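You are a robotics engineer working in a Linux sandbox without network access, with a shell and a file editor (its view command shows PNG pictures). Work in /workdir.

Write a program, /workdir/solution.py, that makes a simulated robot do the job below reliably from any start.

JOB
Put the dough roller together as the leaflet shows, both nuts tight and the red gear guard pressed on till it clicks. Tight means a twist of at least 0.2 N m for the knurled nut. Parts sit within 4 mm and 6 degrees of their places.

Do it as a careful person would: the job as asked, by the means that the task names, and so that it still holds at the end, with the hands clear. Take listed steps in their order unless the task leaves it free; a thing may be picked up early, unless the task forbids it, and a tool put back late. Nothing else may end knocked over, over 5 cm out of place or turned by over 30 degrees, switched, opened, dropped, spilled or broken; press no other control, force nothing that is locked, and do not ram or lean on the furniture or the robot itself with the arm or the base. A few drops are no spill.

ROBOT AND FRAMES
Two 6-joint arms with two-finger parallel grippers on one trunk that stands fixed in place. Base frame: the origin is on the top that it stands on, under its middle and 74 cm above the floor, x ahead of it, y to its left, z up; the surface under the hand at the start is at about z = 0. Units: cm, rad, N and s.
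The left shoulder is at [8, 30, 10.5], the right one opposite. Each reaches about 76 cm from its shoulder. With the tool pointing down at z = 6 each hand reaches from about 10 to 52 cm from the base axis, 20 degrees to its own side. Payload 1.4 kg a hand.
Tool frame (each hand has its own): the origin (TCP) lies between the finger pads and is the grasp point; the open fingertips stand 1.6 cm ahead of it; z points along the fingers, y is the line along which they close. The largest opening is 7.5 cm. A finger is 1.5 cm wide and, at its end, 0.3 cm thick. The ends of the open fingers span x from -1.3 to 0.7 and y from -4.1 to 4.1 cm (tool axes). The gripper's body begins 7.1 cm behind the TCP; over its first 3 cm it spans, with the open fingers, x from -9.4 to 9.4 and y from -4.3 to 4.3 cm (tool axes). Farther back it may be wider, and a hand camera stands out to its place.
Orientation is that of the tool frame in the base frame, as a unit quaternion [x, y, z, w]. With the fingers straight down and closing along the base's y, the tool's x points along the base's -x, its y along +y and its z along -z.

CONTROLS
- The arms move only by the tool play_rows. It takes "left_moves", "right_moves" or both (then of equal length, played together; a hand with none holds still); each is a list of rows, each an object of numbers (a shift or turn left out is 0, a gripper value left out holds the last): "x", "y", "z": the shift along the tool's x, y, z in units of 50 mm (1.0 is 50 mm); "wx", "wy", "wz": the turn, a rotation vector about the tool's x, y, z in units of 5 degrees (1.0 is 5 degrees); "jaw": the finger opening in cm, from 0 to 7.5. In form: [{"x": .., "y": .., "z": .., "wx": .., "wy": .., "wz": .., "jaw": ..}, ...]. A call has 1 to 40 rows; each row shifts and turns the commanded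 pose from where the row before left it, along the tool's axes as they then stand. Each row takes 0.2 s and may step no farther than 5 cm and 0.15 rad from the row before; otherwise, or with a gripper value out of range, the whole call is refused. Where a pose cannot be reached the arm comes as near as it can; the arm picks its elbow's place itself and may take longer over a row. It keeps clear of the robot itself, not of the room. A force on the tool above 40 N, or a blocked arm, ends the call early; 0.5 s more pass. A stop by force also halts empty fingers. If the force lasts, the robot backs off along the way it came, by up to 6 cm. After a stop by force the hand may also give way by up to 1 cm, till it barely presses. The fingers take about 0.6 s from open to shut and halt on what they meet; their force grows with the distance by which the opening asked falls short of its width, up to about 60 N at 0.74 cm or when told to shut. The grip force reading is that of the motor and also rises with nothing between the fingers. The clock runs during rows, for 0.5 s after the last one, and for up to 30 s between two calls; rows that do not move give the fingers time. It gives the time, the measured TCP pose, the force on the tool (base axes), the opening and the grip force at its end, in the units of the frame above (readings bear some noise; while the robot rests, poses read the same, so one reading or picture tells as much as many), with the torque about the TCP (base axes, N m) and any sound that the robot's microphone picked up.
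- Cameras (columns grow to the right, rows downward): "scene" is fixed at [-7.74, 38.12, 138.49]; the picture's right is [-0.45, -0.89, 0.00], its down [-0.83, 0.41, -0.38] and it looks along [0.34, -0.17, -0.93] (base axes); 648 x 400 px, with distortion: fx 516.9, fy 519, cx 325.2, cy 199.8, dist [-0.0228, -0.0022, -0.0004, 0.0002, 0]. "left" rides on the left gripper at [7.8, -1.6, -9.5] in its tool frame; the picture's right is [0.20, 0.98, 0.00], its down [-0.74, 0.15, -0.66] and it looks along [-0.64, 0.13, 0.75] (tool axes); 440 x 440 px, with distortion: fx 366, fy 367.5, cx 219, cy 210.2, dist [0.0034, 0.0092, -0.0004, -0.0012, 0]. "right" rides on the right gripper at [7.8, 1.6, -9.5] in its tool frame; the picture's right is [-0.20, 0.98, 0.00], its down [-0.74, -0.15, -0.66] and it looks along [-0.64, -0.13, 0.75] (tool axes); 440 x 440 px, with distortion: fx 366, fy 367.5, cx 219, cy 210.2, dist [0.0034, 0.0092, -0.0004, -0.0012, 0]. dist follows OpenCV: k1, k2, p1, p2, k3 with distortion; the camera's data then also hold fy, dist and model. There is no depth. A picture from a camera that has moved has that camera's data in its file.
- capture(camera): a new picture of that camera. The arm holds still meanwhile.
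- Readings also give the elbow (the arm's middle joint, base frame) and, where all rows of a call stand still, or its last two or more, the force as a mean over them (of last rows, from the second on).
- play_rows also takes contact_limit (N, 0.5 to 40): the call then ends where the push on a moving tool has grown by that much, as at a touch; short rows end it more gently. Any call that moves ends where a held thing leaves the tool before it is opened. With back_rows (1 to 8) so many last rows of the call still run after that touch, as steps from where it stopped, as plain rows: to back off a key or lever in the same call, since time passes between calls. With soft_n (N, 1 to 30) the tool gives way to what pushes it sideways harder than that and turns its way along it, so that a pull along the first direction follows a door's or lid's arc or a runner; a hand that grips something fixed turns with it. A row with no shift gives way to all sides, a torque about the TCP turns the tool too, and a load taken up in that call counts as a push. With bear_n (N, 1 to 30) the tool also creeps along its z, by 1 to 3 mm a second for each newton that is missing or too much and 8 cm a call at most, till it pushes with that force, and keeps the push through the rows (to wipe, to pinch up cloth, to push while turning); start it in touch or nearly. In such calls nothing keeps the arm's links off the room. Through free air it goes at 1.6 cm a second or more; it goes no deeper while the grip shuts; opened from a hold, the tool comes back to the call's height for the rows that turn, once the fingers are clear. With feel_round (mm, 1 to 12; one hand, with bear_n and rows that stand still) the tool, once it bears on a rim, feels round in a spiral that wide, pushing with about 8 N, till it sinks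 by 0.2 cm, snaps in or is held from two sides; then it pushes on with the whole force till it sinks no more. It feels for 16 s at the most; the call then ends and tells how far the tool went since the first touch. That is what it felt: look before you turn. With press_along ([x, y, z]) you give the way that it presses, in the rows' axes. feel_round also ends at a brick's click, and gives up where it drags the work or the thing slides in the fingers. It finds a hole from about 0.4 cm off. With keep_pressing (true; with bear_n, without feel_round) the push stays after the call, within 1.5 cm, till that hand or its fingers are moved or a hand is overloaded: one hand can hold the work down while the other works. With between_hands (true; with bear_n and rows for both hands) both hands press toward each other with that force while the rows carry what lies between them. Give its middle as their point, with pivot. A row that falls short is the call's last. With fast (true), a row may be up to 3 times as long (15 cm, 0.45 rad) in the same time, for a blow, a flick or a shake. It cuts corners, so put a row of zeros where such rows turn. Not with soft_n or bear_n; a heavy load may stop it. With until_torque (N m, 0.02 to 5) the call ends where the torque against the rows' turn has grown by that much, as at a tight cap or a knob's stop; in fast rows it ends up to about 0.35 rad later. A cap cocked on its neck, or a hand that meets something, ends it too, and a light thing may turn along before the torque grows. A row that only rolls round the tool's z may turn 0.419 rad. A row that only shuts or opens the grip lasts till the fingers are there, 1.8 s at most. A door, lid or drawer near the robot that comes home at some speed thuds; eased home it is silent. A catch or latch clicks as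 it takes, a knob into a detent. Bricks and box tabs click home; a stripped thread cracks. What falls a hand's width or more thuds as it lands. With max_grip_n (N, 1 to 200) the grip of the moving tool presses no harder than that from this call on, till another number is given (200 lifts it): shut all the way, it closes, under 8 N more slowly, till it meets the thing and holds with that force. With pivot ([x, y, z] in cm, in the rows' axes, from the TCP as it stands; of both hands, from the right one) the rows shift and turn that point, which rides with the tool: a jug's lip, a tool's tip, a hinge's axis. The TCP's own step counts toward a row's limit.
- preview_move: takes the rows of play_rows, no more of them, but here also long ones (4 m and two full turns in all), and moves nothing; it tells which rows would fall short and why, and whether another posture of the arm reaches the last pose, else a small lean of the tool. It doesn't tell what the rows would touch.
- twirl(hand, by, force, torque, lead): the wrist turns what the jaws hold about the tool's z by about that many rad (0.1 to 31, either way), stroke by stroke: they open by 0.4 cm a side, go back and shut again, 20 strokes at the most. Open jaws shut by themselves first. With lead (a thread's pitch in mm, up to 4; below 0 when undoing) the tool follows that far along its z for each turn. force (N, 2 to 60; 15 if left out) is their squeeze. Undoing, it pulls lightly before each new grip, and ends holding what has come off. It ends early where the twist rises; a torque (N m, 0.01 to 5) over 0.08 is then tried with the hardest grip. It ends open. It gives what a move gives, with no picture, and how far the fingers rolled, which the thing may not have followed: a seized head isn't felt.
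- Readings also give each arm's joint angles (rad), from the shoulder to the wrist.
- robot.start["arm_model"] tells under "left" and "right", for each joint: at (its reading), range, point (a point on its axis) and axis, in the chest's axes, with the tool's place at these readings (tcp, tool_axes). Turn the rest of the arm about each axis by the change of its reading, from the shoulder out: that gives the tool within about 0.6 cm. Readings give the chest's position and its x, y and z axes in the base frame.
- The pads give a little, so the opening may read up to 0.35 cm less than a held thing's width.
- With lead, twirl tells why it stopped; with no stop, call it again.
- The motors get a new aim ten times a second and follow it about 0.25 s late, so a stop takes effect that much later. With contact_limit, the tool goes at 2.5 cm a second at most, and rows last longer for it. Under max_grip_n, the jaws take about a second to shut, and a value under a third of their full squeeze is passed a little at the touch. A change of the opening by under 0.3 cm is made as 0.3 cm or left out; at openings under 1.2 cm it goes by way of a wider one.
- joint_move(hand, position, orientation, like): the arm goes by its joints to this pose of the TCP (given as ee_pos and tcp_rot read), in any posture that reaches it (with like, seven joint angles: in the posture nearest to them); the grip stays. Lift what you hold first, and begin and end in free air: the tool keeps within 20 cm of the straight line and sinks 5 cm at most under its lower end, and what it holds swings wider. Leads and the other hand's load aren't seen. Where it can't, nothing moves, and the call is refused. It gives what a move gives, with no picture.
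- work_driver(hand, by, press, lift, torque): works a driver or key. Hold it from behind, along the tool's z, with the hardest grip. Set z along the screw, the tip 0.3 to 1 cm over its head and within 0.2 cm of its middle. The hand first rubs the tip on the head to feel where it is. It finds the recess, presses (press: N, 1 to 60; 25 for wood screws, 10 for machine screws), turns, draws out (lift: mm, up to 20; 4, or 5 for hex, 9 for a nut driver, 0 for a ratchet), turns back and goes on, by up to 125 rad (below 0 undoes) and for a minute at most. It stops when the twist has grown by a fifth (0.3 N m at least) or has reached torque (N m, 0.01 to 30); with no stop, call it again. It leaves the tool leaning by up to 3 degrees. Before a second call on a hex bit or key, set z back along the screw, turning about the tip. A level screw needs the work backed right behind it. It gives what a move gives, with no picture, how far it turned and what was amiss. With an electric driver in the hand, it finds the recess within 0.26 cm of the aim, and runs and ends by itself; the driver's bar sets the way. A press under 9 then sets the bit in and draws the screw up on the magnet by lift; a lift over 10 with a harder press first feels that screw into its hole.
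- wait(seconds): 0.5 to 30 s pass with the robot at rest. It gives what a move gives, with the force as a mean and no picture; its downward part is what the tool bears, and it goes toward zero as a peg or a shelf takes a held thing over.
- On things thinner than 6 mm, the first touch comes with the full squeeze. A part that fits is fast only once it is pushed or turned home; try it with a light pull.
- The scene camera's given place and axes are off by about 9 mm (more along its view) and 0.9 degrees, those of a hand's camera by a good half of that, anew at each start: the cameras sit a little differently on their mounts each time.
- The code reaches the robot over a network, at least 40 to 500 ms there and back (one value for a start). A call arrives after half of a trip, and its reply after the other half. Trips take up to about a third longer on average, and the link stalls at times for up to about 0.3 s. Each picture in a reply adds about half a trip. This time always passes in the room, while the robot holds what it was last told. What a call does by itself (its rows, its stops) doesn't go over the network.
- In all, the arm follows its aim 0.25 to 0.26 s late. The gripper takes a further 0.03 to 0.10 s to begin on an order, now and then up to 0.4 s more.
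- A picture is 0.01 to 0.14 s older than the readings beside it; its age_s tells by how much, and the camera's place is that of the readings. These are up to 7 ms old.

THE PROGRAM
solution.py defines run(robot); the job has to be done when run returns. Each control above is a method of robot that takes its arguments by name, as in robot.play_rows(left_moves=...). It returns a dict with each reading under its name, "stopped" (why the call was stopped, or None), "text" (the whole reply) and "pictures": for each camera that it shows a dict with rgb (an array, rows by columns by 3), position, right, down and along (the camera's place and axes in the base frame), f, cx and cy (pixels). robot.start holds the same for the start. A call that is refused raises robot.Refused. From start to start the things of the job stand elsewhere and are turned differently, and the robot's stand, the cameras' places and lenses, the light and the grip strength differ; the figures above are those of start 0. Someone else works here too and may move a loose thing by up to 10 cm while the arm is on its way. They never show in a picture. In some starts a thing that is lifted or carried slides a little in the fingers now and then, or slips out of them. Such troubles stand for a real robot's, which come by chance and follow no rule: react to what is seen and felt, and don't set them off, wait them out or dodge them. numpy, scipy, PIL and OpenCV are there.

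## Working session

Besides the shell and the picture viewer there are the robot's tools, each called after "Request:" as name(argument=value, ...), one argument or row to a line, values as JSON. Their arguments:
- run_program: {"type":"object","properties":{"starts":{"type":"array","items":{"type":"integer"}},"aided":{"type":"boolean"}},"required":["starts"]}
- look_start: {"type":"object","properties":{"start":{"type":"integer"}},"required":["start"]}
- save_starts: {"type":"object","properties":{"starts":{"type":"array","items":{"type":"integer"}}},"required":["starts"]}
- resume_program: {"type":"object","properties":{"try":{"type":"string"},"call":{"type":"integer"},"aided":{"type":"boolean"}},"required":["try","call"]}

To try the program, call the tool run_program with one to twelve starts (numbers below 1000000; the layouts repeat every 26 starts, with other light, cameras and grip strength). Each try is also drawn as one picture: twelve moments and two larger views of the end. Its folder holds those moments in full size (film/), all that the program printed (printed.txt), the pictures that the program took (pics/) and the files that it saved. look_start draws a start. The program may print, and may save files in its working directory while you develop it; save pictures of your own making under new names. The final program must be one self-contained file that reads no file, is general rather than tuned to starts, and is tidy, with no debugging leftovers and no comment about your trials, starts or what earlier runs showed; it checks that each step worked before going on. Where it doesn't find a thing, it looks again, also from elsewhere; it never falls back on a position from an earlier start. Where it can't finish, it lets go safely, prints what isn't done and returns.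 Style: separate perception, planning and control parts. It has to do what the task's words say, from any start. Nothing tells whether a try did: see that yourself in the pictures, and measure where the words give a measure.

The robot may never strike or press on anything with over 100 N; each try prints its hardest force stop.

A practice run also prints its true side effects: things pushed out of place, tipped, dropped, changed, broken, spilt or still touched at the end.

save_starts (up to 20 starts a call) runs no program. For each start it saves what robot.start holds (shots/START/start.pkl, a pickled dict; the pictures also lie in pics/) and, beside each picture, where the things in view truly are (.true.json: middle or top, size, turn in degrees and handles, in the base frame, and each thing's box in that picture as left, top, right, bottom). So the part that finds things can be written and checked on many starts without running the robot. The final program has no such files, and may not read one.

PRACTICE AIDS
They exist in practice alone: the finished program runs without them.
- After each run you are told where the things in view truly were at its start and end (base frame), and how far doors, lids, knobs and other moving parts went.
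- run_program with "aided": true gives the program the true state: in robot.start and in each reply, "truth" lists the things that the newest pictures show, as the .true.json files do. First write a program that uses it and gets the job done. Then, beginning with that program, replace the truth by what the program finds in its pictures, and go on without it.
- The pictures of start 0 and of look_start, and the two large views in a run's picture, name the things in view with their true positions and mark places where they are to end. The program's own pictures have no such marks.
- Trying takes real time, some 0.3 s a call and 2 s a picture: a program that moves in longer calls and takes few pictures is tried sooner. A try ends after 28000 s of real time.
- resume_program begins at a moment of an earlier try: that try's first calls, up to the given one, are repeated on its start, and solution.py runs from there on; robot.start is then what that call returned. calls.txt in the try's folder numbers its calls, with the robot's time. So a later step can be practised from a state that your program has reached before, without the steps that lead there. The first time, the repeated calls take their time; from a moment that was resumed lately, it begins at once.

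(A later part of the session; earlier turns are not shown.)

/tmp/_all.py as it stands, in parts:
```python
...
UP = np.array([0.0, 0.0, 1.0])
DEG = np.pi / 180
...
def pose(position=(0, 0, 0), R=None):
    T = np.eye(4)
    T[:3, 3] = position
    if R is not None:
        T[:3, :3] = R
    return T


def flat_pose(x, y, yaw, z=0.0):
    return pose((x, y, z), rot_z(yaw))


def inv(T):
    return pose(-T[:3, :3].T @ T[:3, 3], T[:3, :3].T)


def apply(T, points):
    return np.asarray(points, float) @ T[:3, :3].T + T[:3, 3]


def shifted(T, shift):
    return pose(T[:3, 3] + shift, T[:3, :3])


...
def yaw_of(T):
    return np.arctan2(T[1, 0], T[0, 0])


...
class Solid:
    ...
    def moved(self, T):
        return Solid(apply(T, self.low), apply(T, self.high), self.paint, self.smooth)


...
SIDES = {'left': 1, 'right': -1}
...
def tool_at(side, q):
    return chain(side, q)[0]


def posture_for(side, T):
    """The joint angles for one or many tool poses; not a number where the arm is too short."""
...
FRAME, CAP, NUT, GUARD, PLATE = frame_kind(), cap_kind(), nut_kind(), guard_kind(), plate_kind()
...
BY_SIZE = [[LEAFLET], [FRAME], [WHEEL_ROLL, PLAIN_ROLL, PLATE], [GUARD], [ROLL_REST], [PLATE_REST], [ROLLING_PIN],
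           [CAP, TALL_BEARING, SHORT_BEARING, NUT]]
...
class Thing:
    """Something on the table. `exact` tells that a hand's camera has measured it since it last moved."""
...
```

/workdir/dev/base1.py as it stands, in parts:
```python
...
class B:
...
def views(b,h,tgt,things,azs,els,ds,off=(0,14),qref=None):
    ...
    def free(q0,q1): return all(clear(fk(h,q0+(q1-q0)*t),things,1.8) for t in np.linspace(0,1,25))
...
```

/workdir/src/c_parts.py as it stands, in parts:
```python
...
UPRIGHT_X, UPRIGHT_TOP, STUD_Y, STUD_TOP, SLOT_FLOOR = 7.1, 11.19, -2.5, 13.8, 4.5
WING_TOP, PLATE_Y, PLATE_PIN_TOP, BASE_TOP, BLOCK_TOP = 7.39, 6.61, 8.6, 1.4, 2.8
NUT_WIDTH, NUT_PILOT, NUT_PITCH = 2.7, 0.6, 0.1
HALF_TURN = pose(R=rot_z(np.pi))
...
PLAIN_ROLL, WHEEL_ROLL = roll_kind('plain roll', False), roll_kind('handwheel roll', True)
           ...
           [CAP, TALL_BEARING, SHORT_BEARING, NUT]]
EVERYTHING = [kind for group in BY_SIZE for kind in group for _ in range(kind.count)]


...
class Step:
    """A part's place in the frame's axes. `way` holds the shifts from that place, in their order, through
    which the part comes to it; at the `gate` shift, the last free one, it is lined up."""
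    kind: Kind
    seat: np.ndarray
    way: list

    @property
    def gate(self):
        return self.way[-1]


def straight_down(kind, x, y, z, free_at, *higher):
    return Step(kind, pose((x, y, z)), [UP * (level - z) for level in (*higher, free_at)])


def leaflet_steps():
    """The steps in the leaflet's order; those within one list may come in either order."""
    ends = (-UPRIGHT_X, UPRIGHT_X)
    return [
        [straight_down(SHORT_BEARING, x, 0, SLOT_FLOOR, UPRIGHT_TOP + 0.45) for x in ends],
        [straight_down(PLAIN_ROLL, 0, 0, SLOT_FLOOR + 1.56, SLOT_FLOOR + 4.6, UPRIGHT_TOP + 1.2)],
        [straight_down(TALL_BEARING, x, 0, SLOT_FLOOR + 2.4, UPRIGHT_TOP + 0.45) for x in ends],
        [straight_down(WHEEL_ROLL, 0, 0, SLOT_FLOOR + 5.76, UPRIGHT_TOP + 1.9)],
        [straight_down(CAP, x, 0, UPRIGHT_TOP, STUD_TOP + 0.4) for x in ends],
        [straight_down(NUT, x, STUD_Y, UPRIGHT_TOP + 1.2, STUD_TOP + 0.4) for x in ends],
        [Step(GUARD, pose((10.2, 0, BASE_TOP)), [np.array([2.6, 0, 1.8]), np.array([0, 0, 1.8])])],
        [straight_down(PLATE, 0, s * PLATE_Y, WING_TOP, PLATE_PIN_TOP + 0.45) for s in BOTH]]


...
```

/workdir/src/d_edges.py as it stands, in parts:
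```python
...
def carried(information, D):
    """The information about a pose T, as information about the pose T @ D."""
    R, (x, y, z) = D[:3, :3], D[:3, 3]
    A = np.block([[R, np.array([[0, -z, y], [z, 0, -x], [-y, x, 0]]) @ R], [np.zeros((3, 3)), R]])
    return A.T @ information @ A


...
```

View /workdir/start0/pics/000_scene.png

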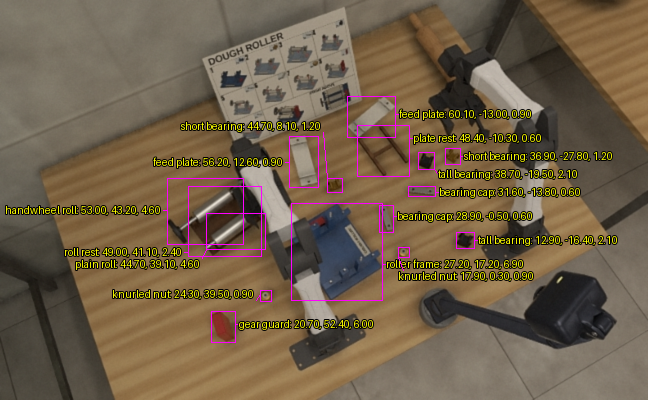

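```bash
cd /workdir; cat dev/reach.py | head -30; ls runs; cat runs/022_start0/log.txt | head -80; cat shots/0/pics/000_scene.true.json | head -c 3000
```

```text
from lib import *
NAMES={'short bearing':SHORT_BEARING,'tall bearing':TALL_BEARING,'bearing cap':CAP,'plain roll':PLAIN_ROLL,'handwheel roll':WHEEL_ROLL,'feed plate':PLATE,'knurled nut':NUT,'gear guard':GUARD,'roller frame':FRAME,'roll rest':ROLL_REST,'plate rest':PLATE_REST,'rolling pin':ROLLING_PIN}
def thing_of(t):
    k=NAMES[t['name']]; T=flat_pose(*t['centre'][:2],t['yaw']*DEG,t['centre'][2])
    off={FRAME:(-1.25,0,-6.9),PLAIN_ROLL:(-.85,0,0),WHEEL_ROLL:(1.4,0,0)}.get(k,(0,0,-t['size'][2]/2))
    return Thing(k,T@pose(off))
def layout(s):
    out=[]
    for u in (s,s+26):
        for f in glob.glob(f'/workdir/shots/{u}/pics/*.true.json'):
            for t in json.load(open(f))['things']:
                if t['name'] in NAMES and not any(o['name']==t['name'] and o['centre']==t['centre'] for o in out): out.append(t)
    return [thing_of(t) for t in out]
if __name__=='__main__':
  # seat feasibility in the frame's own axes (collision only)
  done=[Thing(FRAME,np.eye(4))]; OK={}
  for group in leaflet_steps():
    for st in group:
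        sp=Space([[s.moved(t.pose) for s in t.kind.shape.solids] for t in done]+[[s.moved(o.seat) for s in o.kind.shape.solids] for o in group if o is not st])
        G=[(g,tw) for g in st.kind.grips for tw in st.kind.twins]; T=np.array([st.seat@tw@g.pose for g,tw in G])
        gap=np.array([sp.gaps(placed(hand_skin('left',round(g.width+.8,1),.3),t)) for (g,_),t in zip(G,T)])
        OK[st]=(G,T,gap); print(st.kind.name,len(G),(gap>.1).sum(),min(g.cost for (g,_),x in zip(G,gap) if x>.1))
    done+=[Thing(s.kind,s.seat) for s in group]
  for s in range(26):
    th=layout(s); F=[t for t in th if t.kind is FRAME][0].pose; line=f'{s:2d} ({F[0,3]:3.0f},{F[1,3]:3.0f},{yaw_of(F)/DEG:4.0f}) '
    for st,(G,T,gap) in OK.items():
        cost=np.array([g.cost for g,_ in G]); best={}; direct=99
        for h in SIDES:
            W=F@T; ok=gap>.1
            for w in st.way+[0*UP]: W2=W.copy(); W2[:,:3,3]+=F[:3,:3]@w; ok&=leeway(posture_for(h,W2))>.04
003_start0
004_start0
005_start0
006_start0
007_start0
008_start21
009_start3
010_start0
010_start2
010_start5
011_start28
011_start33
011_start35
011_start38
011_start42
011_start49
011_start50
011_start57
012_start1
012_start13
012_start16
013_start1
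013_start13
014_start13
014_start23
014_start3
014_start5
014_start9
015_start0
015_start15
015_start17
015_start3
016_start15
017_start15
018_start15
019_start15
020_start15
021_start15
022_start0
022_start15
   follow left 1 goal [-55.  -18.3  93.5  79.9  90.    0. ] err [-0.4  0.3 -0.3  0.1 -0.4 -0.8] cart [-0.09  0.11 -0.02  0.2   0.05  0.46]
   follow right 1 goal [-55.  -18.3  93.5  79.9  90.    0. ] err [-0.1  0.3 -0.3  0.  -0.1 -0.2] cart [-0.12 -0.04  0.01 -0.02  0.01 -0.13]
== guard left 3.8 False [  0.07   0.    11.24 180.     0.     0.  ] # 4
   follow left 1 goal [ -1.3 -31.8 116.9  80.2  61.7  28.5] err [ 0.4  0.3 -0.3 -0.6  0.5  0.9] cart [-0.29 -0.17  0.03 -0.16 -0.58 -0.31]
   follow left 1 goal [ 13.8 -29.2 121.4  65.7  72.1  17.5] err [-0.   0.1 -0.3  0.3 -0.7  0.3] cart [ 0.03 -0.24 -0.11  0.63  0.27 -0.4 ]
   follow left 1 goal [ 21.7 -30.2 105.9  81.9  77.4  67.5] err [ 0.9 -0.2  0.9 -0.9  0.4  0.5] cart [ 0.12 -0.02  0.35  0.04 -0.08  0.4 ]
   follow left 1 goal [-55.  -18.3  93.5  79.9  90.    0. ] err [-0.1  0.3 -0.7  0.4 -0.1 -0.1] cart [-0.14  0.03 -0.19  0.04 -0.1  -0.03]
== guard left 3.2 False [  0.07   0.    11.24 180.     0.     0.  ] # 12
   follow left 1 goal [-61.8   6.3  83.8  83.9  89.   23.1] err [-0.2 -0.2  0.3 -0.4  0.2 -0.4] cart [-0.13  0.16  0.03 -0.04 -0.44  0.17]
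  #14 thing guard 0.84 [ 18.78  52.99   0.27  -0.04   1.34 -96.74]
   follow left 1 goal [-62.8   6.1  92.5  77.   90.2  22.3] err [ 0.5  0.6 -1.1  0.7 -0.3  0.7] cart [-0.03 -0.42 -0.2   0.23  0.28 -0.16]
  #16 thing guard 0.84 [ 18.73  53.02   0.23  -0.01   1.54 -96.92]
  #18 play_rows {'contact_limit': 12}  [20.03, 54.03, 11.41] F [1.0, 1.3, 1.3] M [-0.03, -0.04, 0.01] o 7.49 
  #21 held 0.86 [  -0.07   -0.09   11.02 -179.54    0.07   -0.16]
   follow left 2 goal [  4.2   0.5  99.6  75.5  89.4 -62.1] err [-0.5 -0.1 -0.1  0.4  0.1 -0.2] cart [ 0.31  0.   -0.09  0.11  0.2  -0.3 ]
  #23 held 0.83 [  -0.06   -0.08   11.03 -179.55    0.56    0.46]
  #25 play_rows {'contact_limit': 6}  [33.36, 31.79, 11.13] F [0.8, 0.5, 2.6] M [-0.04, 0.17, 0.04] o 5.5 
   follow left 1 goal [-55.  -18.3  93.5  79.9  90.    0. ] err [ 0.2 -0.  -0.2  0.3 -0.2 -0.1] cart [ 0.06 -0.13 -0.12  0.27  0.09  0.29]
== guard left 0.4 True [  0.33   0.    11.24   0.   180.     0.  ] # 29
   follow left 1 goal [-14.   -2.8  93.5  85.3  89.1  98.8] err [-0.6  0.4 -0.9  0.4 -0.   0.1] cart [-0.22 -0.26 -0.21  0.08  0.02 -0.63]
  #31 thing guard 0.66 [ 31.66  32.    -0.01   0.81   0.25 111.39]
   follow left 1 goal [-14.3  -4.4 103.8  77.2  89.5  99. ] err [-0.5  0.4 -0.2  0.2 -0.4 -0.4] cart [-0.14 -0.04  0.06 -0.49  0.28 -0.1 ]
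  #33 thing guard 0.75 [ 31.63  32.11  -0.01   0.88   0.17 111.57]
  #35 play_rows {'contact_limit': 12}  [33.4, 32.48, 11.75] F [-0.5, 0.7, 2.8] M [-0.04, 0.06, 0.0] o 7.41 
  #38 held 0.79 [   0.33    0.     11.41    0.48 -179.74   -0.02]
   follow left 2 goal [17.5 23.7 69.6 82.4 89.2 24.7] err [-0.2 -0.1 -0.  -0.3  0.2 -0. ] cart [-0.21  0.13 -0.03 -0.06 -0.45 -0.21]
  #40 held 0.80 [   0.33   -0.     11.41    0.4  -179.78    0.  ]
  #40 off [ 0.34  0.18  0.34  0.17 -0.6   0.31] frame [24.5  17.16  4.96]
  #41 play_rows {}  [38.94, 17.41, 14.61] F [1.4, -0.1, 0.6] M [-0.01, 0.04, 0.01] o 5.5 
  #42 held 0.78 [   0.33   -0.     11.41    0.39 -179.79    0.04]
  #42 off [-0.04 -0.14  0.1   0.59 -0.28  0.1 ] frame [24.49 17.26  5.68]
  #43 held 0.78 [   0.33   -0.     11.4     0.39 -179.79    0.03]
  #43 off [ 2.56 -0.14  0.1   0.57 -0.17  0.13] frame [24.47 17.27  5.71]
  #44 play_rows {}  [36.49, 17.34, 14.33] F [4.1, -1.4, 1.2] M [0.01, 0.04, -0.03] o 5.5 
  #45 held 0.78 [   0.34   -0.     11.39    0.31 -179.76    0.04]
  #45 off [-0.02 -0.02 -0.26  0.22  0.76 -0.11] frame [24.46 17.28  5.71]
  #46 play_rows {}  [36.17, 17.44, 13.42] F [0.0, 0.0, -1.2] M [0.03, 0.02, 0.01] o 5.5 
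  #47 held 0.75 [  0.26   0.01  11.39  -0.04 179.85  -0.19]
  #47 off [-0.13 -0.05  0.64  0.05 -0.62 -0.1 ] frame [24.47 17.3   5.77]
  TRUE [([10.0, -0.1, 7.9], 0, 0)]
  #48 play_rows {'bear_n': 8, 'press_along': [0.05942871486236923, 0.05197719830437592, 0.996878427244885]}  [36.0, 17.48, 12.9] F [1.1, 0.2, 8.4] M [0.09, 0.07, 0.01] o 5.5 
  #49 held 0.79 [  0.26   0.06  11.39   0.28 179.81  -0.61]
  #49 off [-0.08  0.03  0.19 -0.08 -1.68  0.13] frame [24.46 17.32  5.81]
  TRUE [([10.0, -0.0, 7.5], 0, 1)]
  #50 play_rows {'bear_n': 16, 'press_along': [0.0768049699606507, 0.05912369397042958, 0.9952916082237585]}  [35.94, 17.49, 12.74] F [4.1, -2.8, 17.0] M [0.97, 0.59, -0.03] o 5.5 {'heard': 'snap'}
  #51 held 0.78 [   0.51    0.01   11.32   -0.2  -179.15    0.44]
  #51 off [-0.24 -0.02  0.18 -0.41 -1.4   0.05] frame [24.44 17.34  5.83]
  TRUE [([9.9, -0.0, 7.4], 0, 2)]
  #52 play_rows {}  [35.94, 17.48, 11.1] F [-1.6, 0.6, 0.5] M [0.08, 0.05, -0.04] o 6.4 
  #53 play_rows {}  [36.11, 17.55, 14.68] F [-1.9, 0.1, -1.5] M [0.01, -0.06, 0.01] o 6.4 
  TRUE [([10.1, -0.0, 7.4], 0, 0)]
   follow left 2 goal [-55.  -18.3  93.5  79.9  90.    0. ] err [ 1.2  0.6 -0.3  0.3  0.2  0.7] cart [-0.04 -0.45  0.14  0.28  0.63  0.39]
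== plate left 0.1 True [  -5.6     0.13    2.32  127.28 -127.28    0.  ] # 56
   follow left 1 goal [14.9 45.7 48.  82.5 88.8 93.7] err [-0.7 -1.5  2.5 -1.2  0.1 -0.6] cart [-0.64  0.27 -0.07  0.22 -0.17 -0.06]
   follow left 1 goal [14.9 45.7 48.  82.5 88.8 93.7] err [ 0.2  0.5 -0.7 -0.2  0.1  0.1] cart [ 0.18 -0.3   0.11  0.4  -0.02  0.1 ]
  #59 thing plate 0.67 [ 54.6   12.88   0.04   1.26   0.44 -12.42]
   follow left 1 goal [15.2 45.3 56.9 74.6 89.9 93.8] err [ 0.1  1.  -0.6  1.1 -0.4  0.3] cart [ 0.13  0.28  0.45 -1.41  0.26 -0.28]
  #61 thing plate 0.75 [ 54.63  12.87   0.29   0.44  -0.22 -12.59]
  #63 play_rows {'contact_limit': 12}  [50.96, 13.47, 3.03] F [1.4, -1.0, 1.4] M [0.05, 0.05, -0.01] o 2.22 
  #66 held 0.81 [   0.23   -5.6     2.51  126.7  -126.54   -1.26]
   follow left 2 goal [ 42.1  14.6  89.1  71.6  87.9 -40.9] err [-0.9 -0.4  0.4 -0.9  0.2 -0.6] cart [ 0.25  0.55 -0.03 -0.75 -0.48 -0.27]
  #68 held 0.67 [   0.26   -5.62    2.45  126.62 -126.4    -1.92]
  #68 off [ 0.57  0.47  0.01  0.5  -0.47  0.12] frame [24.43 17.32  5.87]
  #70 held 0.70 [   0.22   -5.61    2.51  126.69 -126.64   -1.37]
  #70 off [-0.07  0.09 -0.07 -0.11 -0.07 -0.41] frame [24.41 17.32  5.92]
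  #72 held 0.73 [   0.21   -5.63    2.43  126.99 -127.13   -2.04]
  #72 off [-0.2  -0.29  1.39 -0.99 -0.03  0.09] frame [24.4  17.31  5.97]
  #74 held 0.70 [   0.25   -5.63    2.44  126.78 -126.57   -2.1 ]
  #74 off [ 0.04  0.06  0.69 -0.1  -0.1  -0.06] frame [24.39 17.3   6.01]
  #75 play_rows {'contact_limit': 8}  [31.49, 9.57, 10.19] F [2.2, 0.6, 3.1] M [0.06, 0.15, -0.08] o 0.31 
  #76 held 0.68 [   0.23   -5.62    2.45  126.97 -126.77   -2.08]
  #76 off [-0.11 -0.02  0.2  -0.22  0.16 -0.26] frame [24.36 17.3   6.04]
  TRUE [([-0.1, -6.7, 8.3], 0, 0)]
   follow left 2 goal [-55.  -18.3  93.5  79.9  90.    0. ] err [-0.  -0.3  0.7 -0.7 -0.7 -0.5] cart [ 0.04 -0.18  0.2   0.73 -0.21  0.45]
== plate right 3.3 True [  -5.6    -0.71    2.42 -110.4   110.4    29.58] # 81
   follow right 1 goal [53.8  4.8 89.  56.2 64.8 44.3] err [-0.1 -0.2 -0.2  0.5  0.5 -0.2] cart [-0.08 -0.11 -0.21  0.4  -0.42 -0.12]
   follow right 1 goal [65.6 11.3 83.4 53.8 87.8 78.5] err [-0.1  0.2  0.  -0.3 -0.5  0.2] cart [ 0.09  0.08  0.12 -0.13  0.5   0.24]
   follow right 1 goal [59.6 21.5 70.7 62.3 78.4 47.9] err [ 0.3 -0.5  0.6 -0.8  0.8  0.4] cart [-0.04  0.12 -0.05 -0.06 -0.94 -0.06]
   follow right 1 goal [-55.  -18.3  93.5  79.9  90.    0. ] err [ 1.8  0.8 -1.4  0.1  0.7  1.1] cart [-0.57  0.6  -0.19 -0.12 -0.54 -0.53]
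   follow right 1 goal [-55.  -18.3  93.5  79.9  90.    0. ] err [ 0.1 -0.2  0.2  0.5  0.4  0.2] cart [ 0.3  -0.07 -0.08  0.39  0.45  0.04]
{"time_s": 0.0, "things": [{"name": "roller frame", "centre": [27.2, 17.2, 6.9], "size": [22.5, 17.6, 13.8], "yaw": 6.0, "tilt": 0, "foot_top_z": [0.0, 13.8], "box": [291, 203, 382, 300]}, {"name": "short bearing", "centre": [44.7, 8.1, 1.2], "size": [2.4, 3.6, 2.4], "yaw": 172.0, "tilt": 0, "foot_top_z": [0.0, 2.4], "box": [327, 178, 342, 192]}, {"name": "tall bearing", "centre": [12.9, -16.4, 2.1], "size": [2.4, 3.6, 4.2], "yaw": 131.0, "tilt": 0, "foot_top_z": [0.0, 4.2], "box": [456, 232, 474, 248]}, {"name": "bearing cap", "centre": [31.6, -13.8, 0.6], "size": [1.8, 7.6, 1.2], "yaw": 146.0, "tilt": 0, "foot_top_z": [0.0, 1.2], "box": [408, 186, 435, 196]}, {"name": "short bearing", "centre": [36.9, -27.8, 1.2], "size": [2.4, 3.6, 2.4], "yaw": 112.0, "tilt": 0, "foot_top_z": [0.0, 2.4], "box": [445, 148, 460, 164]}, {"name": "tall bearing", "centre": [38.7, -19.5, 2.1], "size": [2.4, 3.6, 4.2], "yaw": 130.0, "tilt": 0, "foot_top_z": [0.0, 4.2], "box": [418, 152, 434, 169]}, {"name": "bearing cap", "centre": [28.9, -0.5, 0.6], "size": [1.8, 7.6, 1.2], "yaw": 78.0, "tilt": 0, "foot_top_z": [0.0, 1.2], "box": [379, 205, 393, 232]}, {"name": "plain roll", "centre": [44.7, 39.1, 4.6], "size": [19.1, 4.1, 4.1], "yaw": -78.0, "tilt": 11, "foot_top_z": [2.2, 7.0], "box": [206, 213, 265, 249]}, {"name": "handwheel roll", "centre": [53.0, 43.2, 4.6], "size": [23.6, 8.0, 8.0], "yaw": -78.0, "tilt": 11, "foot_top_z": [-0.1, 9.3], "box": [167, 178, 243, 244]}, {"name": "feed plate", "centre": [60.1, -13.0, 0.9], "size": [16.0, 5.0, 1.8], "yaw": -74.0, "tilt": 0, "foot_top_z": [0.0, 1.8], "box": [347, 96, 395, 137]}, {"name": "feed plate", "centre":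 [56.2, 12.6, 0.9], "size": [16.0, 5.0, 1.8], "yaw": 168.0, "tilt": 0, "foot_top_z": [0.0, 1.8], "box": [289, 136, 318, 187]}, {"name": "knurled nut", "centre": [17.9, 0.3, 0.9], "size": [2.7, 2.7, 1.7], "yaw": -168.0, "tilt": 0, "foot_top_z": [0.0, 1.7], "box": [398, 247, 409, 257]}, {"name": "knurled nut", "centre": [24.3, 39.5, 0.9], "size": [2.7, 2.7, 1.7], "yaw": -46.0, "tilt": 0, "foot_top_z": [0.0, 1.7], "box": [260, 290, 271, 301]}, {"name": "gear guard", "centre": [20.7, 52.4, 6.0], "size": [2.5, 5.6, 11.9], "yaw": -96.0, "tilt": 0, "foot_top_z": [0.0, 11.9], "box": [211, 311, 235, 342]}, {"name": "roll rest", "centre": [49.0, 41.1, 2.4], "size": [17.0, 12.0, 4.8], "yaw": -78.0, "tilt": 0, "foot_top_z": [0.0, 4.8], "box": [188, 186, 261, 256]}, {"name": "plate rest", "centre": [48.4, -10.3, 0.6], "size": [9.0, 14.4, 1.2], "yaw": -85.0, "tilt": 0, "foot_top_z": [0.0, 1.2], "box": [357, 125, 409, 176]}]}
```

```bash
cd /workdir; grep -h -B2 -A3 "left the tool" runs/*/log.txt runs/*/printed.txt | cut -c1-230 | head -70; echo; grep -n -A14 "== guard" runs/022_start15/log.txt | cut -c1-200 | tail -30; grep -n "bear_n\|out of reach" runs/022_start15/log.txt | cut -c1-250
```

```text
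  #18 play_rows {'contact_limit': 12}  [27.22, 7.76, 2.29] F [0.2, -0.5, 0.8] M [0.02, 0.02, 0.0] o 4.2 
  #21 held 0.68 [   0.08    0.02    2.03  126.72 -127.15   -0.41]
  #22 play_rows {} STOP:stopped in row 7 (left hand): the held thing left the tool [33.78, 13.66, 15.07] F [-0.9, -0.5, -1.6] M [-0.07, -0.02, -0.02] o 0.0 
setback the left arm was stopped: stopped in row 7 (left hand): the held thing left the tool; the commanded pose is now the measured one
== short bearing left 0.2 True [   0.     -0.16    1.94 -122.05  122.05   10.68] # 25
  #27 thing short bearing 0.61 [ 34.06  14.21  -0.14   0.39  -0.47 -66.1 ]
  #29 thing short bearing 0.66 [ 34.14  14.35  -0.17   0.33  -0.77 -66.01]
--
  #199 play_rows {'contact_limit': 12}  [18.46, 11.13, 2.3] F [0.5, -0.1, 6.1] M [0.07, 0.16, -0.02] o 3.64 
  #202 held 0.37 [  2.24  -0.07   3.26 125.67 125.91   4.62]
  #203 play_rows {} STOP:stopped in row 1 (left hand): the held thing left the tool [18.56, 11.19, 4.93] F [-1.5, -0.2, -1.8] M [-0.01, 0.05, -0.08] o 0.0 
setback the left arm was stopped: stopped in row 1 (left hand): the held thing left the tool; the commanded pose is now the measured one
== cap left 0.2 True [  0.    -2.34   1.92 122.05 122.05 -10.68] # 206
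  #208 thing cap 0.85 [18.07 15.34 -0.18 -0.31 -0.74  4.28]
  #210 thing cap 0.78 [18.13 15.33 -0.21 -0.95 -3.2   4.23]
--
  #369 play_rows {'contact_limit': 12}  [32.9, 49.73, 2.29] F [0.1, 0.4, 0.6] M [0.0, 0.04, 0.04] o 4.51 
  #372 held 0.83 [  0.43   0.02   1.84 179.    -1.24 -16.28]
  #373 play_rows {} STOP:stopped in row 7 (left hand): the held thing left the tool [39.44, 52.22, 9.82] F [-0.1, 0.1, 0.0] M [0.01, 0.01, 0.02] o 0.0 
setback the left arm was stopped: stopped in row 7 (left hand): the held thing left the tool; the commanded pose is now the measured one
== nut left 0.2 True [  0.16   0.     2.07 179.32   0.   -15.69] # 376
  #378 thing nut 0.77 [ 36.05  53.16   0.2    0.6    0.85 -69.05]
  #380 thing nut 0.79 [ 35.95  53.18   0.25   0.83   0.76 -69.05]
--
  #255 play_rows {'contact_limit': 8}  [18.55, -14.04, 2.91] F [-0.7, -2.0, 1.1] M [0.09, 0.01, 0.04] o 3.65 
  #258 held 0.67 [  -2.31    0.05    2.67  121.44 -121.96  -10.73]
  #259 play_rows {} STOP:stopped in row 7 (left hand): the held thing left the tool; the commanded pose is now the measured one [30.67, -4.13, 9.63] F [-0.6, -0.5, 0.1] M [-0.02, 0.0, 0.03] o 0.0 
setback the left arm was stopped: stopped in row 7 (left hand): the held thing left the tool; the commanded pose is now the measured one
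Traceback (most recent call last):
--
  File "solution.py", line 1382, in travel
    raise Setback('the %s arm was stopped: %s' % (side, stopped))
<run_path>.Setback: the left arm was stopped: stopped in row 7 (left hand): the held thing left the tool; the commanded pose is now the measured one

3:== guard left 0.5 True [  0.07   0.     9.64 180.     0.     0.  ] # 4
4-   follow left 1 goal [-45.8 -30.6 121.6  79.6  43.9  29.3] err [ 0.5  0.1 -0.3  0.7  0.4  0.6] cart [ 0.25  0.03 -0.01 -0.65  0.47 -0.58]
5-   follow left 1 goal [-32.9 -24.8 124.8  59.8  50.1  25. ] err [-0.6  0.2 -0.4 -0.6 -0.6  0.3] cart [-0.44 -0.25 -0.14  0.77 -0.73 -0.16]
6-   follow left 1 goal [-19.5 -30.6 122.3  60.   65.9  65.2] err [-0.4  0.3  0.5 -0.3 -0.3 -1.1] cart [-0.15  0.25  0.25 -0.24  0.25  0.6 ]
7-   follow left 1 goal [-55.  -18.3  93.5  79.9  90.    0. ] err [ 0.5 -0.3 -0.3  0.4  0.4  0.6] cart [ 0.06 -0.12 -0.26 -0.19 -0.22 -0.14]
8:== guard left 0.1 True [  0.07   0.    11.24 180.     0.     0.  ] # 12
9-   follow left 1 goal [-55.5   6.9  83.3  84.2  87.8 -36.4] err [-0.3 -0.  -0.5  0.   0.2 -0.2] cart [ 0.    0.27 -0.2  -0.5  -0.24 -0.05]
10-  #14 thing guard 0.85 [  17.88   54.55    0.35    0.38    1.07 -159.22]
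11-   follow left 1 goal [-58.4   6.2  92.3  77.1  87.9 -38.4] err [ 0.   1.  -0.5  0.5 -0.1 -0. ] cart [-0.06  0.    0.24  0.7   0.66  0.02]
12-  #16 thing guard 0.84 [  17.82   54.56    0.35    0.51    1.16 -159.17]
13-  #18 play_rows {'contact_limit': 12}  [18.97, 55.4, 11.72] F [1.7, -0.3, 0.7] M [-0.03, -0.01, 0.02] o 7.49 
14-  #21 held 0.86 [ -0.08  -0.01  11.3  179.98  -0.17  -0.2 ]
15-   follow left 2 goal [ 17.6   6.1  92.5  77.9  87.7 106.2] err [ 0.1 -0.2 -0.1 -0.1  0.2  0.3] cart [ 0.05 -0.09 -0.12  0.43 -0.06 -0.19]
16-  #23 held 0.83 [  0.34   0.01  12.11 179.82   0.11  -1.81]
17-  #23 off [ 0.37  0.45 -0.35  0.81 -0.1  -0.16] frame [ 34.41  29.74 -90.2 ]
18-  #24 play_rows {}  [35.32, 15.87, 15.49] F [-4.2, 1.2, -2.6] M [0.02, -0.09, 0.05] o 5.49 
19-  #25 held 0.83 [  0.34   0.01  12.12 179.8    0.1   -1.83]
20-  #25 off [ 0.1  -0.27 -0.28 -0.39 -0.03 -0.42] frame [ 34.45  29.86 -90.04]
21-  #26 held 0.83 [  0.34   0.01  12.12 179.8    0.1   -1.83]
22-  #26 off [ 2.69 -0.26 -0.28 -0.39 -0.04 -0.4 ] frame [ 34.47  29.92 -89.96]
30:  #31 play_rows {'bear_n': 8, 'press_along': [-0.04888902932014109, 0.05697950949592103, 0.9971776162297965]}  [35.37, 18.93, 14.08] F [-1.7, 0.2, 6.5] M [0.19, 0.16, 0.01] o 5.49 
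34:  #33 play_rows {'bear_n': 16, 'press_along': [-0.05359273123126728, 0.07618841176611815, 0.9956521205078257]}  [35.33, 18.86, 13.97] F [3.5, 0.5, 17.1] M [0.44, 1.22, -0.25] o 5.49 {'heard': 'snap'}
```

```bash
cd /workdir; mkdir -p old; cp -r src old/src_ctx4
cat > src/e_calibration.py <<'EOF'


# ======================================================================================
# Perception: where the hands truly are
# ======================================================================================

class Calibration:
    """Learns each arm's joint offsets and the shift of its foot from its camera's views of the frame."""

    SPREAD = np.r_[np.array([0.6, 0.7, 0.5, 2.0, 1.3, 2.6]) * DEG, 0.45, 0.3, 0.12]
    FRAME_SPREAD = np.array([0.3, 0.3, 1.5 * DEG])
    TOOL_SAG = pose((-0.12, 0.0, -0.15))
    PIVOT = pose((0, 0, 8))
    SLOP = np.diag(np.r_[[0.06] * 3, [0.1 * DEG] * 3] ** 2)

    def __init__(self):
        self.errors = {side: np.zeros(9) for side in SIDES}
        self.start_over(np.eye(4))

    def start_over(self, frame):
        """Begins anew from the pose at which the frame has been found."""
        self.found_at, self.frame_error, self.views = np.array([*frame[:2, 3], yaw_of(frame)]), np.zeros(3), []

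    def true_tool(self, side, q, errors=None):
        errors = self.errors[side] if errors is None else errors
        return pose(errors[6:]) @ tool_at(side, q + errors[:6]) @ self.TOOL_SAG

    def posture(self, side, T):
        """The joint readings at which the tool truly has this pose (or these poses)."""
        errors = self.errors[side]
        return posture_for(side, pose(-errors[6:]) @ T @ inv(self.TOOL_SAG)) - errors[:6]

    def count(self, side):
        return sum(view[0] == side for view in self.views)

    @property
    def frame(self):
        return flat_pose(*self.found_at + self.frame_error)

    def add(self, side, q, seen, information):
        """Takes in the frame's pose in the tool's axes, as seen at the joint readings q. Of many views from
        nearly one posture, only the newest counts."""
        spread = np.linalg.inv(carried(information, self.PIVOT) + np.eye(6)) + self.SLOP
        self.views = [view for view in self.views if view[0] != side or np.abs(view[1] - q).max() > 4 * DEG]
        self.views.append((side, q, seen @ self.PIVOT, np.linalg.cholesky(np.linalg.inv(spread)).T))
        self.solve()

    def solve(self):
        sides, postures, seen, weights = (np.array(column) for column in zip(*self.views))

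        def misfit(x):
            tools = np.zeros_like(seen)
            for side, errors in zip(SIDES, x[:18].reshape(2, 9) * self.SPREAD):
                tools[sides == side] = self.true_tool(side, postures[sides == side], errors)
            D = inv(flat_pose(*self.found_at + x[18:] * self.FRAME_SPREAD) @ self.PIVOT) @ tools @ seen
            steps = np.c_[D[:, :3, 3], Rotation.from_matrix(D[:, :3, :3]).as_rotvec()]
            return np.r_[np.einsum('nij,nj->ni', weights, steps).ravel(), x]

        x = np.r_[np.concatenate([self.errors[side] / self.SPREAD for side in SIDES]), self.frame_error / self.FRAME_SPREAD]
        for loss in ('linear', 'soft_l1'):
            x = least_squares(misfit, x, loss=loss, f_scale=2.5, max_nfev=10).x
        self.errors = dict(zip(SIDES, x[:18].reshape(2, 9) * self.SPREAD))
        self.frame_error = x[18:] * self.FRAME_SPREAD
EOF
cat > src/f_world.py <<'EOF'


# ======================================================================================
# What is known
# ======================================================================================

class Setback(Exception):
    """Something did not work out; the job takes stock and tries again in another way."""


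class Lost(Setback):
    """A part is no longer where it was; the job takes stock and goes after it."""


@dataclass(eq=False)
class Hold:
    """A thing between the fingers, and its pose in the tool's axes."""
    thing: Thing
    pose: np.ndarray
    width: float


class World:
    """What is known about the robot and the things around it. `seated` tells which thing each step has put on the frame,
    `slack` how far those that are not yet fast stand above their seats, `strayed` where a part of a kind was lost,
    and `spots` where the bare table is within reach."""

    def __init__(self):
        self.calibration = Calibration()
        self.things, self.seated, self.slack, self.strayed = [], {}, {}, {}
        self.postures, self.openings, self.holds = {}, {}, dict.fromkeys(SIDES)
        self.outline, self.spots = None, None

    @property
    def frame(self):
        return next((thing for thing in self.things if thing.kind is FRAME), None)

    def tool(self, side):
        return self.calibration.true_tool(side, self.postures[side])

    def seat(self, step):
        return shifted(self.frame.pose @ step.seat, UP * self.slack.get(step, 0))

    def is_done(self, step):
        return step in self.seated and step not in self.slack

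    def is_held(self, thing):
        return any(hold and hold.thing is thing for hold in self.holds.values())

    def loose(self, kind=None):
        """The things of a kind, or the parts of any kind, that are not yet on the frame."""
        return [thing for thing in self.things
                if (thing.kind is kind if kind else thing.kind.grips) and thing not in self.seated.values()]

    def missing(self):
        return [kind for group in BY_SIZE for kind in group for _ in range(kind.count - sum(t.kind is kind for t in self.things))]

    def add(self, kind, T):
        self.things.append(Thing(kind, T))
        if kind is FRAME:
            self.calibration.start_over(T)
            self.refresh()

    def unseat(self, step):
        self.slack.pop(step, None)
        return self.seated.pop(step)

    def lose(self, thing):
        self.things.remove(thing)
        self.strayed[thing.kind] = thing.middle

    def drop(self, side):
        """Takes it that the held thing has fallen straight down, until a picture tells better."""
        thing, self.holds[side] = self.holds[side].thing, None
        thing.pose, thing.exact = shifted(thing.pose, -UP * thing.lowest), False
        self.strayed[thing.kind] = thing.middle

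    def refresh(self):
        """Lets the frame follow the calibration, the seated parts the frame and the held ones their hands."""
        if self.frame:
            self.frame.pose = self.calibration.frame
            for step, thing in self.seated.items():
                thing.pose = self.seat(step)
        for side, hold in self.holds.items():
            if hold:
                hold.thing.pose = self.tool(side) @ hold.pose
EOF
cd dev; timeout 500 python s7.py 2>&1 | tail -16
```

```text
44 3.4s [] MISS []
45 3.4s ['tall bearing d16.5 a19 q3.1 s1.0'] MISS []
46 3.5s ['short bearing d0.5 a88 q2.3 s0.9'] MISS []
47 3.0s [] MISS []
cap 94 q [1.3 2.8 3.5] d [0.2 0.4] a [1. 3.]
frame 48 q [1.4 3.  3.3] d [0.1 0.2] a [1. 1.]
guard 41 q [1.8 2.8 3.5] d [0.2 0.4] a [  2. 177.]
handwheel roll 42 q [2.5 2.7 2.9] d [0.1 0.3] a [1. 1.]
nut 83 q [1.3 1.8 2.5] d [0.1 0.2] a [0. 0.]
plain roll 40 q [1.  2.3 2.6] d [0.2 0.4] a [1. 2.]
plate 88 q [1.4 3.5 3.7] d [0.3 0.6] a [1. 3.]
plate rest 41 q [2.1 2.5 2.8] d [0.1 0.2] a [1. 2.]
roll rest 34 q [0.6 1.2 2.5] d [0.1 0.4] a [1. 4.]
rolling pin 16 q [1.1 1.5 1.9] d [0.4 1.3] a [0. 0.]
short bearing 86 q [0.8 3.3 3.5] d [0.2 0.3] a [2. 5.]
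tall bearing 81 q [2.1 2.7 2.9] d [0.1 0.2] a [2. 6.]
```

```bash
cd /workdir
python - <<'EOF'
import re
p='src/c_parts.py'; s=open(p).read()
s=s.replace('''    @property
    def middle(self):
        return apply(self.pose, self.kind.shape.middle)
''','''    @property
    def middle(self):
        return apply(self.pose, self.kind.shape.middle)

    @property
    def lowest(self):
        return apply(self.pose, self.kind.shape.corners)[:, 2].min()

    @property
    def bulk(self):
        """The solids to keep clear of."""
        return [solid.moved(self.pose) for solid in self.kind.shape.solids + self.kind.behind]
''')
s=s.replace('''    @property
    def bulk(self):
        """The solids to keep clear of."""
        return self.shape.solids + self.behind

''','')
s=s.replace("EVERYTHING = [kind for group in BY_SIZE for kind in group for _ in range(kind.count)]\n","")
s=s.replace('''    """A part's place in the frame's axes. `way` holds the shifts from that place, in their order, through
    which the part comes to it; at the `gate` shift, the last free one, it is lined up."""
    kind: Kind
    seat: np.ndarray
    way: list

    @property
    def gate(self):
        return self.way[-1]


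def straight_down(kind, x, y, z, free_at, *higher):
    return Step(kind, pose((x, y, z)), [UP * (level - z) for level in (*higher, free_at)])
''','''    """A part's place in the frame's axes. `way` holds the shifts from that place, in their order, through which the
    part comes to it; at the last one it is still free. `catch` is how far above its place a thread or clip stops it."""
    kind: Kind
    seat: np.ndarray
    way: list
    catch: float = 0.0


def straight_down(kind, x, y, z, *levels, catch=0.0):
    return Step(kind, pose((x, y, z)), [UP * (level - z) for level in levels], catch)
''')
s=s.replace("straight_down(PLAIN_ROLL, 0, 0, SLOT_FLOOR + 1.56, SLOT_FLOOR + 4.6, UPRIGHT_TOP + 1.2)","straight_down(PLAIN_ROLL, 0, 0, SLOT_FLOOR + 1.56, UPRIGHT_TOP + 1.2, SLOT_FLOOR + 3.6)")
s=s.replace("UPRIGHT_TOP + 1.2, STUD_TOP + 0.4) for x in ends]","UPRIGHT_TOP + 1.2, STUD_TOP + 0.4, catch=0.6) for x in ends]")
s=s.replace("np.array([0, 0, 1.8])])],","np.array([0, 0, 1.8])], catch=0.5)],")
s=s.replace("NUT_WIDTH, NUT_PILOT, NUT_PITCH = 2.7, 0.6, 0.1","NUT_WIDTH = 2.7")
open(p,'w').write(s)
EOF
grep -n "straight_down" src/c_parts.py; grep -h "== plain roll" -A22 runs/015_start0/log.txt | cut -c1-170 | head -60
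```

```text
203:def straight_down(kind, x, y, z, *levels, catch=0.0):
211:        [straight_down(SHORT_BEARING, x, 0, SLOT_FLOOR, UPRIGHT_TOP + 0.45) for x in ends],
212:        [straight_down(PLAIN_ROLL, 0, 0, SLOT_FLOOR + 1.56, UPRIGHT_TOP + 1.2, SLOT_FLOOR + 3.6)],
213:        [straight_down(TALL_BEARING, x, 0, SLOT_FLOOR + 2.4, UPRIGHT_TOP + 0.45) for x in ends],
214:        [straight_down(WHEEL_ROLL, 0, 0, SLOT_FLOOR + 5.76, UPRIGHT_TOP + 1.9)],
215:        [straight_down(CAP, x, 0, UPRIGHT_TOP, STUD_TOP + 0.4) for x in ends],
216:        [straight_down(NUT, x, STUD_Y, UPRIGHT_TOP + 1.2, STUD_TOP + 0.4, catch=0.6) for x in ends],
218:        [straight_down(PLATE, 0, s * PLATE_Y, WING_TOP, PLATE_PIN_TOP + 0.45) for s in BOTH]]
== plain roll left 0.4 True [ -0.16   0.     0.72   0.   170.     0.  ] # 123
  #125 thing plain roll 0.58 [ 43.34  40.57   4.57  -1.13  -1.42 -77.12]
  #127 thing plain roll 0.60 [ 43.31  40.78   4.7   -0.68  -0.85 -76.94]
  #129 play_rows {'contact_limit': 12}  [44.82, 40.67, 5.71] F [3.8, 0.6, 0.7] M [-0.04, 0.07, -0.02] o 5.77 
  #132 held 0.53 [   0.22    0.01    0.87    0.27 -168.8    -0.77]
  #134 held 0.54 [   0.28   -0.      0.8     0.05 -168.42   -0.74]
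  #134 off [-0.3   0.75 -0.17  2.9   0.93  0.27] frame [25.13 17.4   6.9 ]
  #136 held 0.53 [   0.27   -0.      0.81    0.09 -168.49   -0.75]
  #136 off [-0.17  0.04 -0.    0.12  0.3  -0.41] frame [25.13 17.41  6.88]
  #137 held 0.53 [   0.27   -0.      0.81    0.08 -168.48   -0.74]
  #137 off [-0.17  0.04  3.29  0.14  0.31 -0.39] frame [25.13 17.42  6.87]
  #139 held 0.62 [   0.26   -0.01    0.81    0.13 -168.51   -0.75]
  #139 off [ 0.15  0.    0.18 -0.38 -0.49 -0.13] frame [25.14 17.42  6.87]
  #141 held 0.64 [   0.26   -0.01    0.82    0.15 -168.56   -0.75]
  #141 off [ 0.02  0.06 -0.16 -0.2  -0.04  0.12] frame [25.14 17.42  6.86]
  #143 play_rows {'contact_limit': 8}  [25.91, 16.27, 7.66] F [0.7, 0.2, 2.0] M [0.07, 0.32, -0.08] o 3.94 
  #144 held 0.65 [   0.24   -0.01    0.84    0.08 -168.97   -0.75]
  #144 off [-0.03 -0.06  0.14 -0.03 -0.72  0.02] frame [25.14 17.42  6.86]
  TRUE [([1.2, -0.1, 6.1], 0, 1)]
== tall bearing left 0.4 True [   0.     -0.16    3.42 -122.05  122.05   10.68] # 149
  #151 thing tall bearing 0.70 [ 12.49 -16.92   1.16  -0.12   2.52 131.81]
  #154 thing tall bearing 0.71 [ 12.61 -16.84   1.15   0.15   2.91 132.01]
  #156 play_rows {'contact_limit': 12}  [11.22, -18.57, 4.85] F [-0.2, -6.4, -0.1] M [0.04, -0.04, 0.04] o 4.25 
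```

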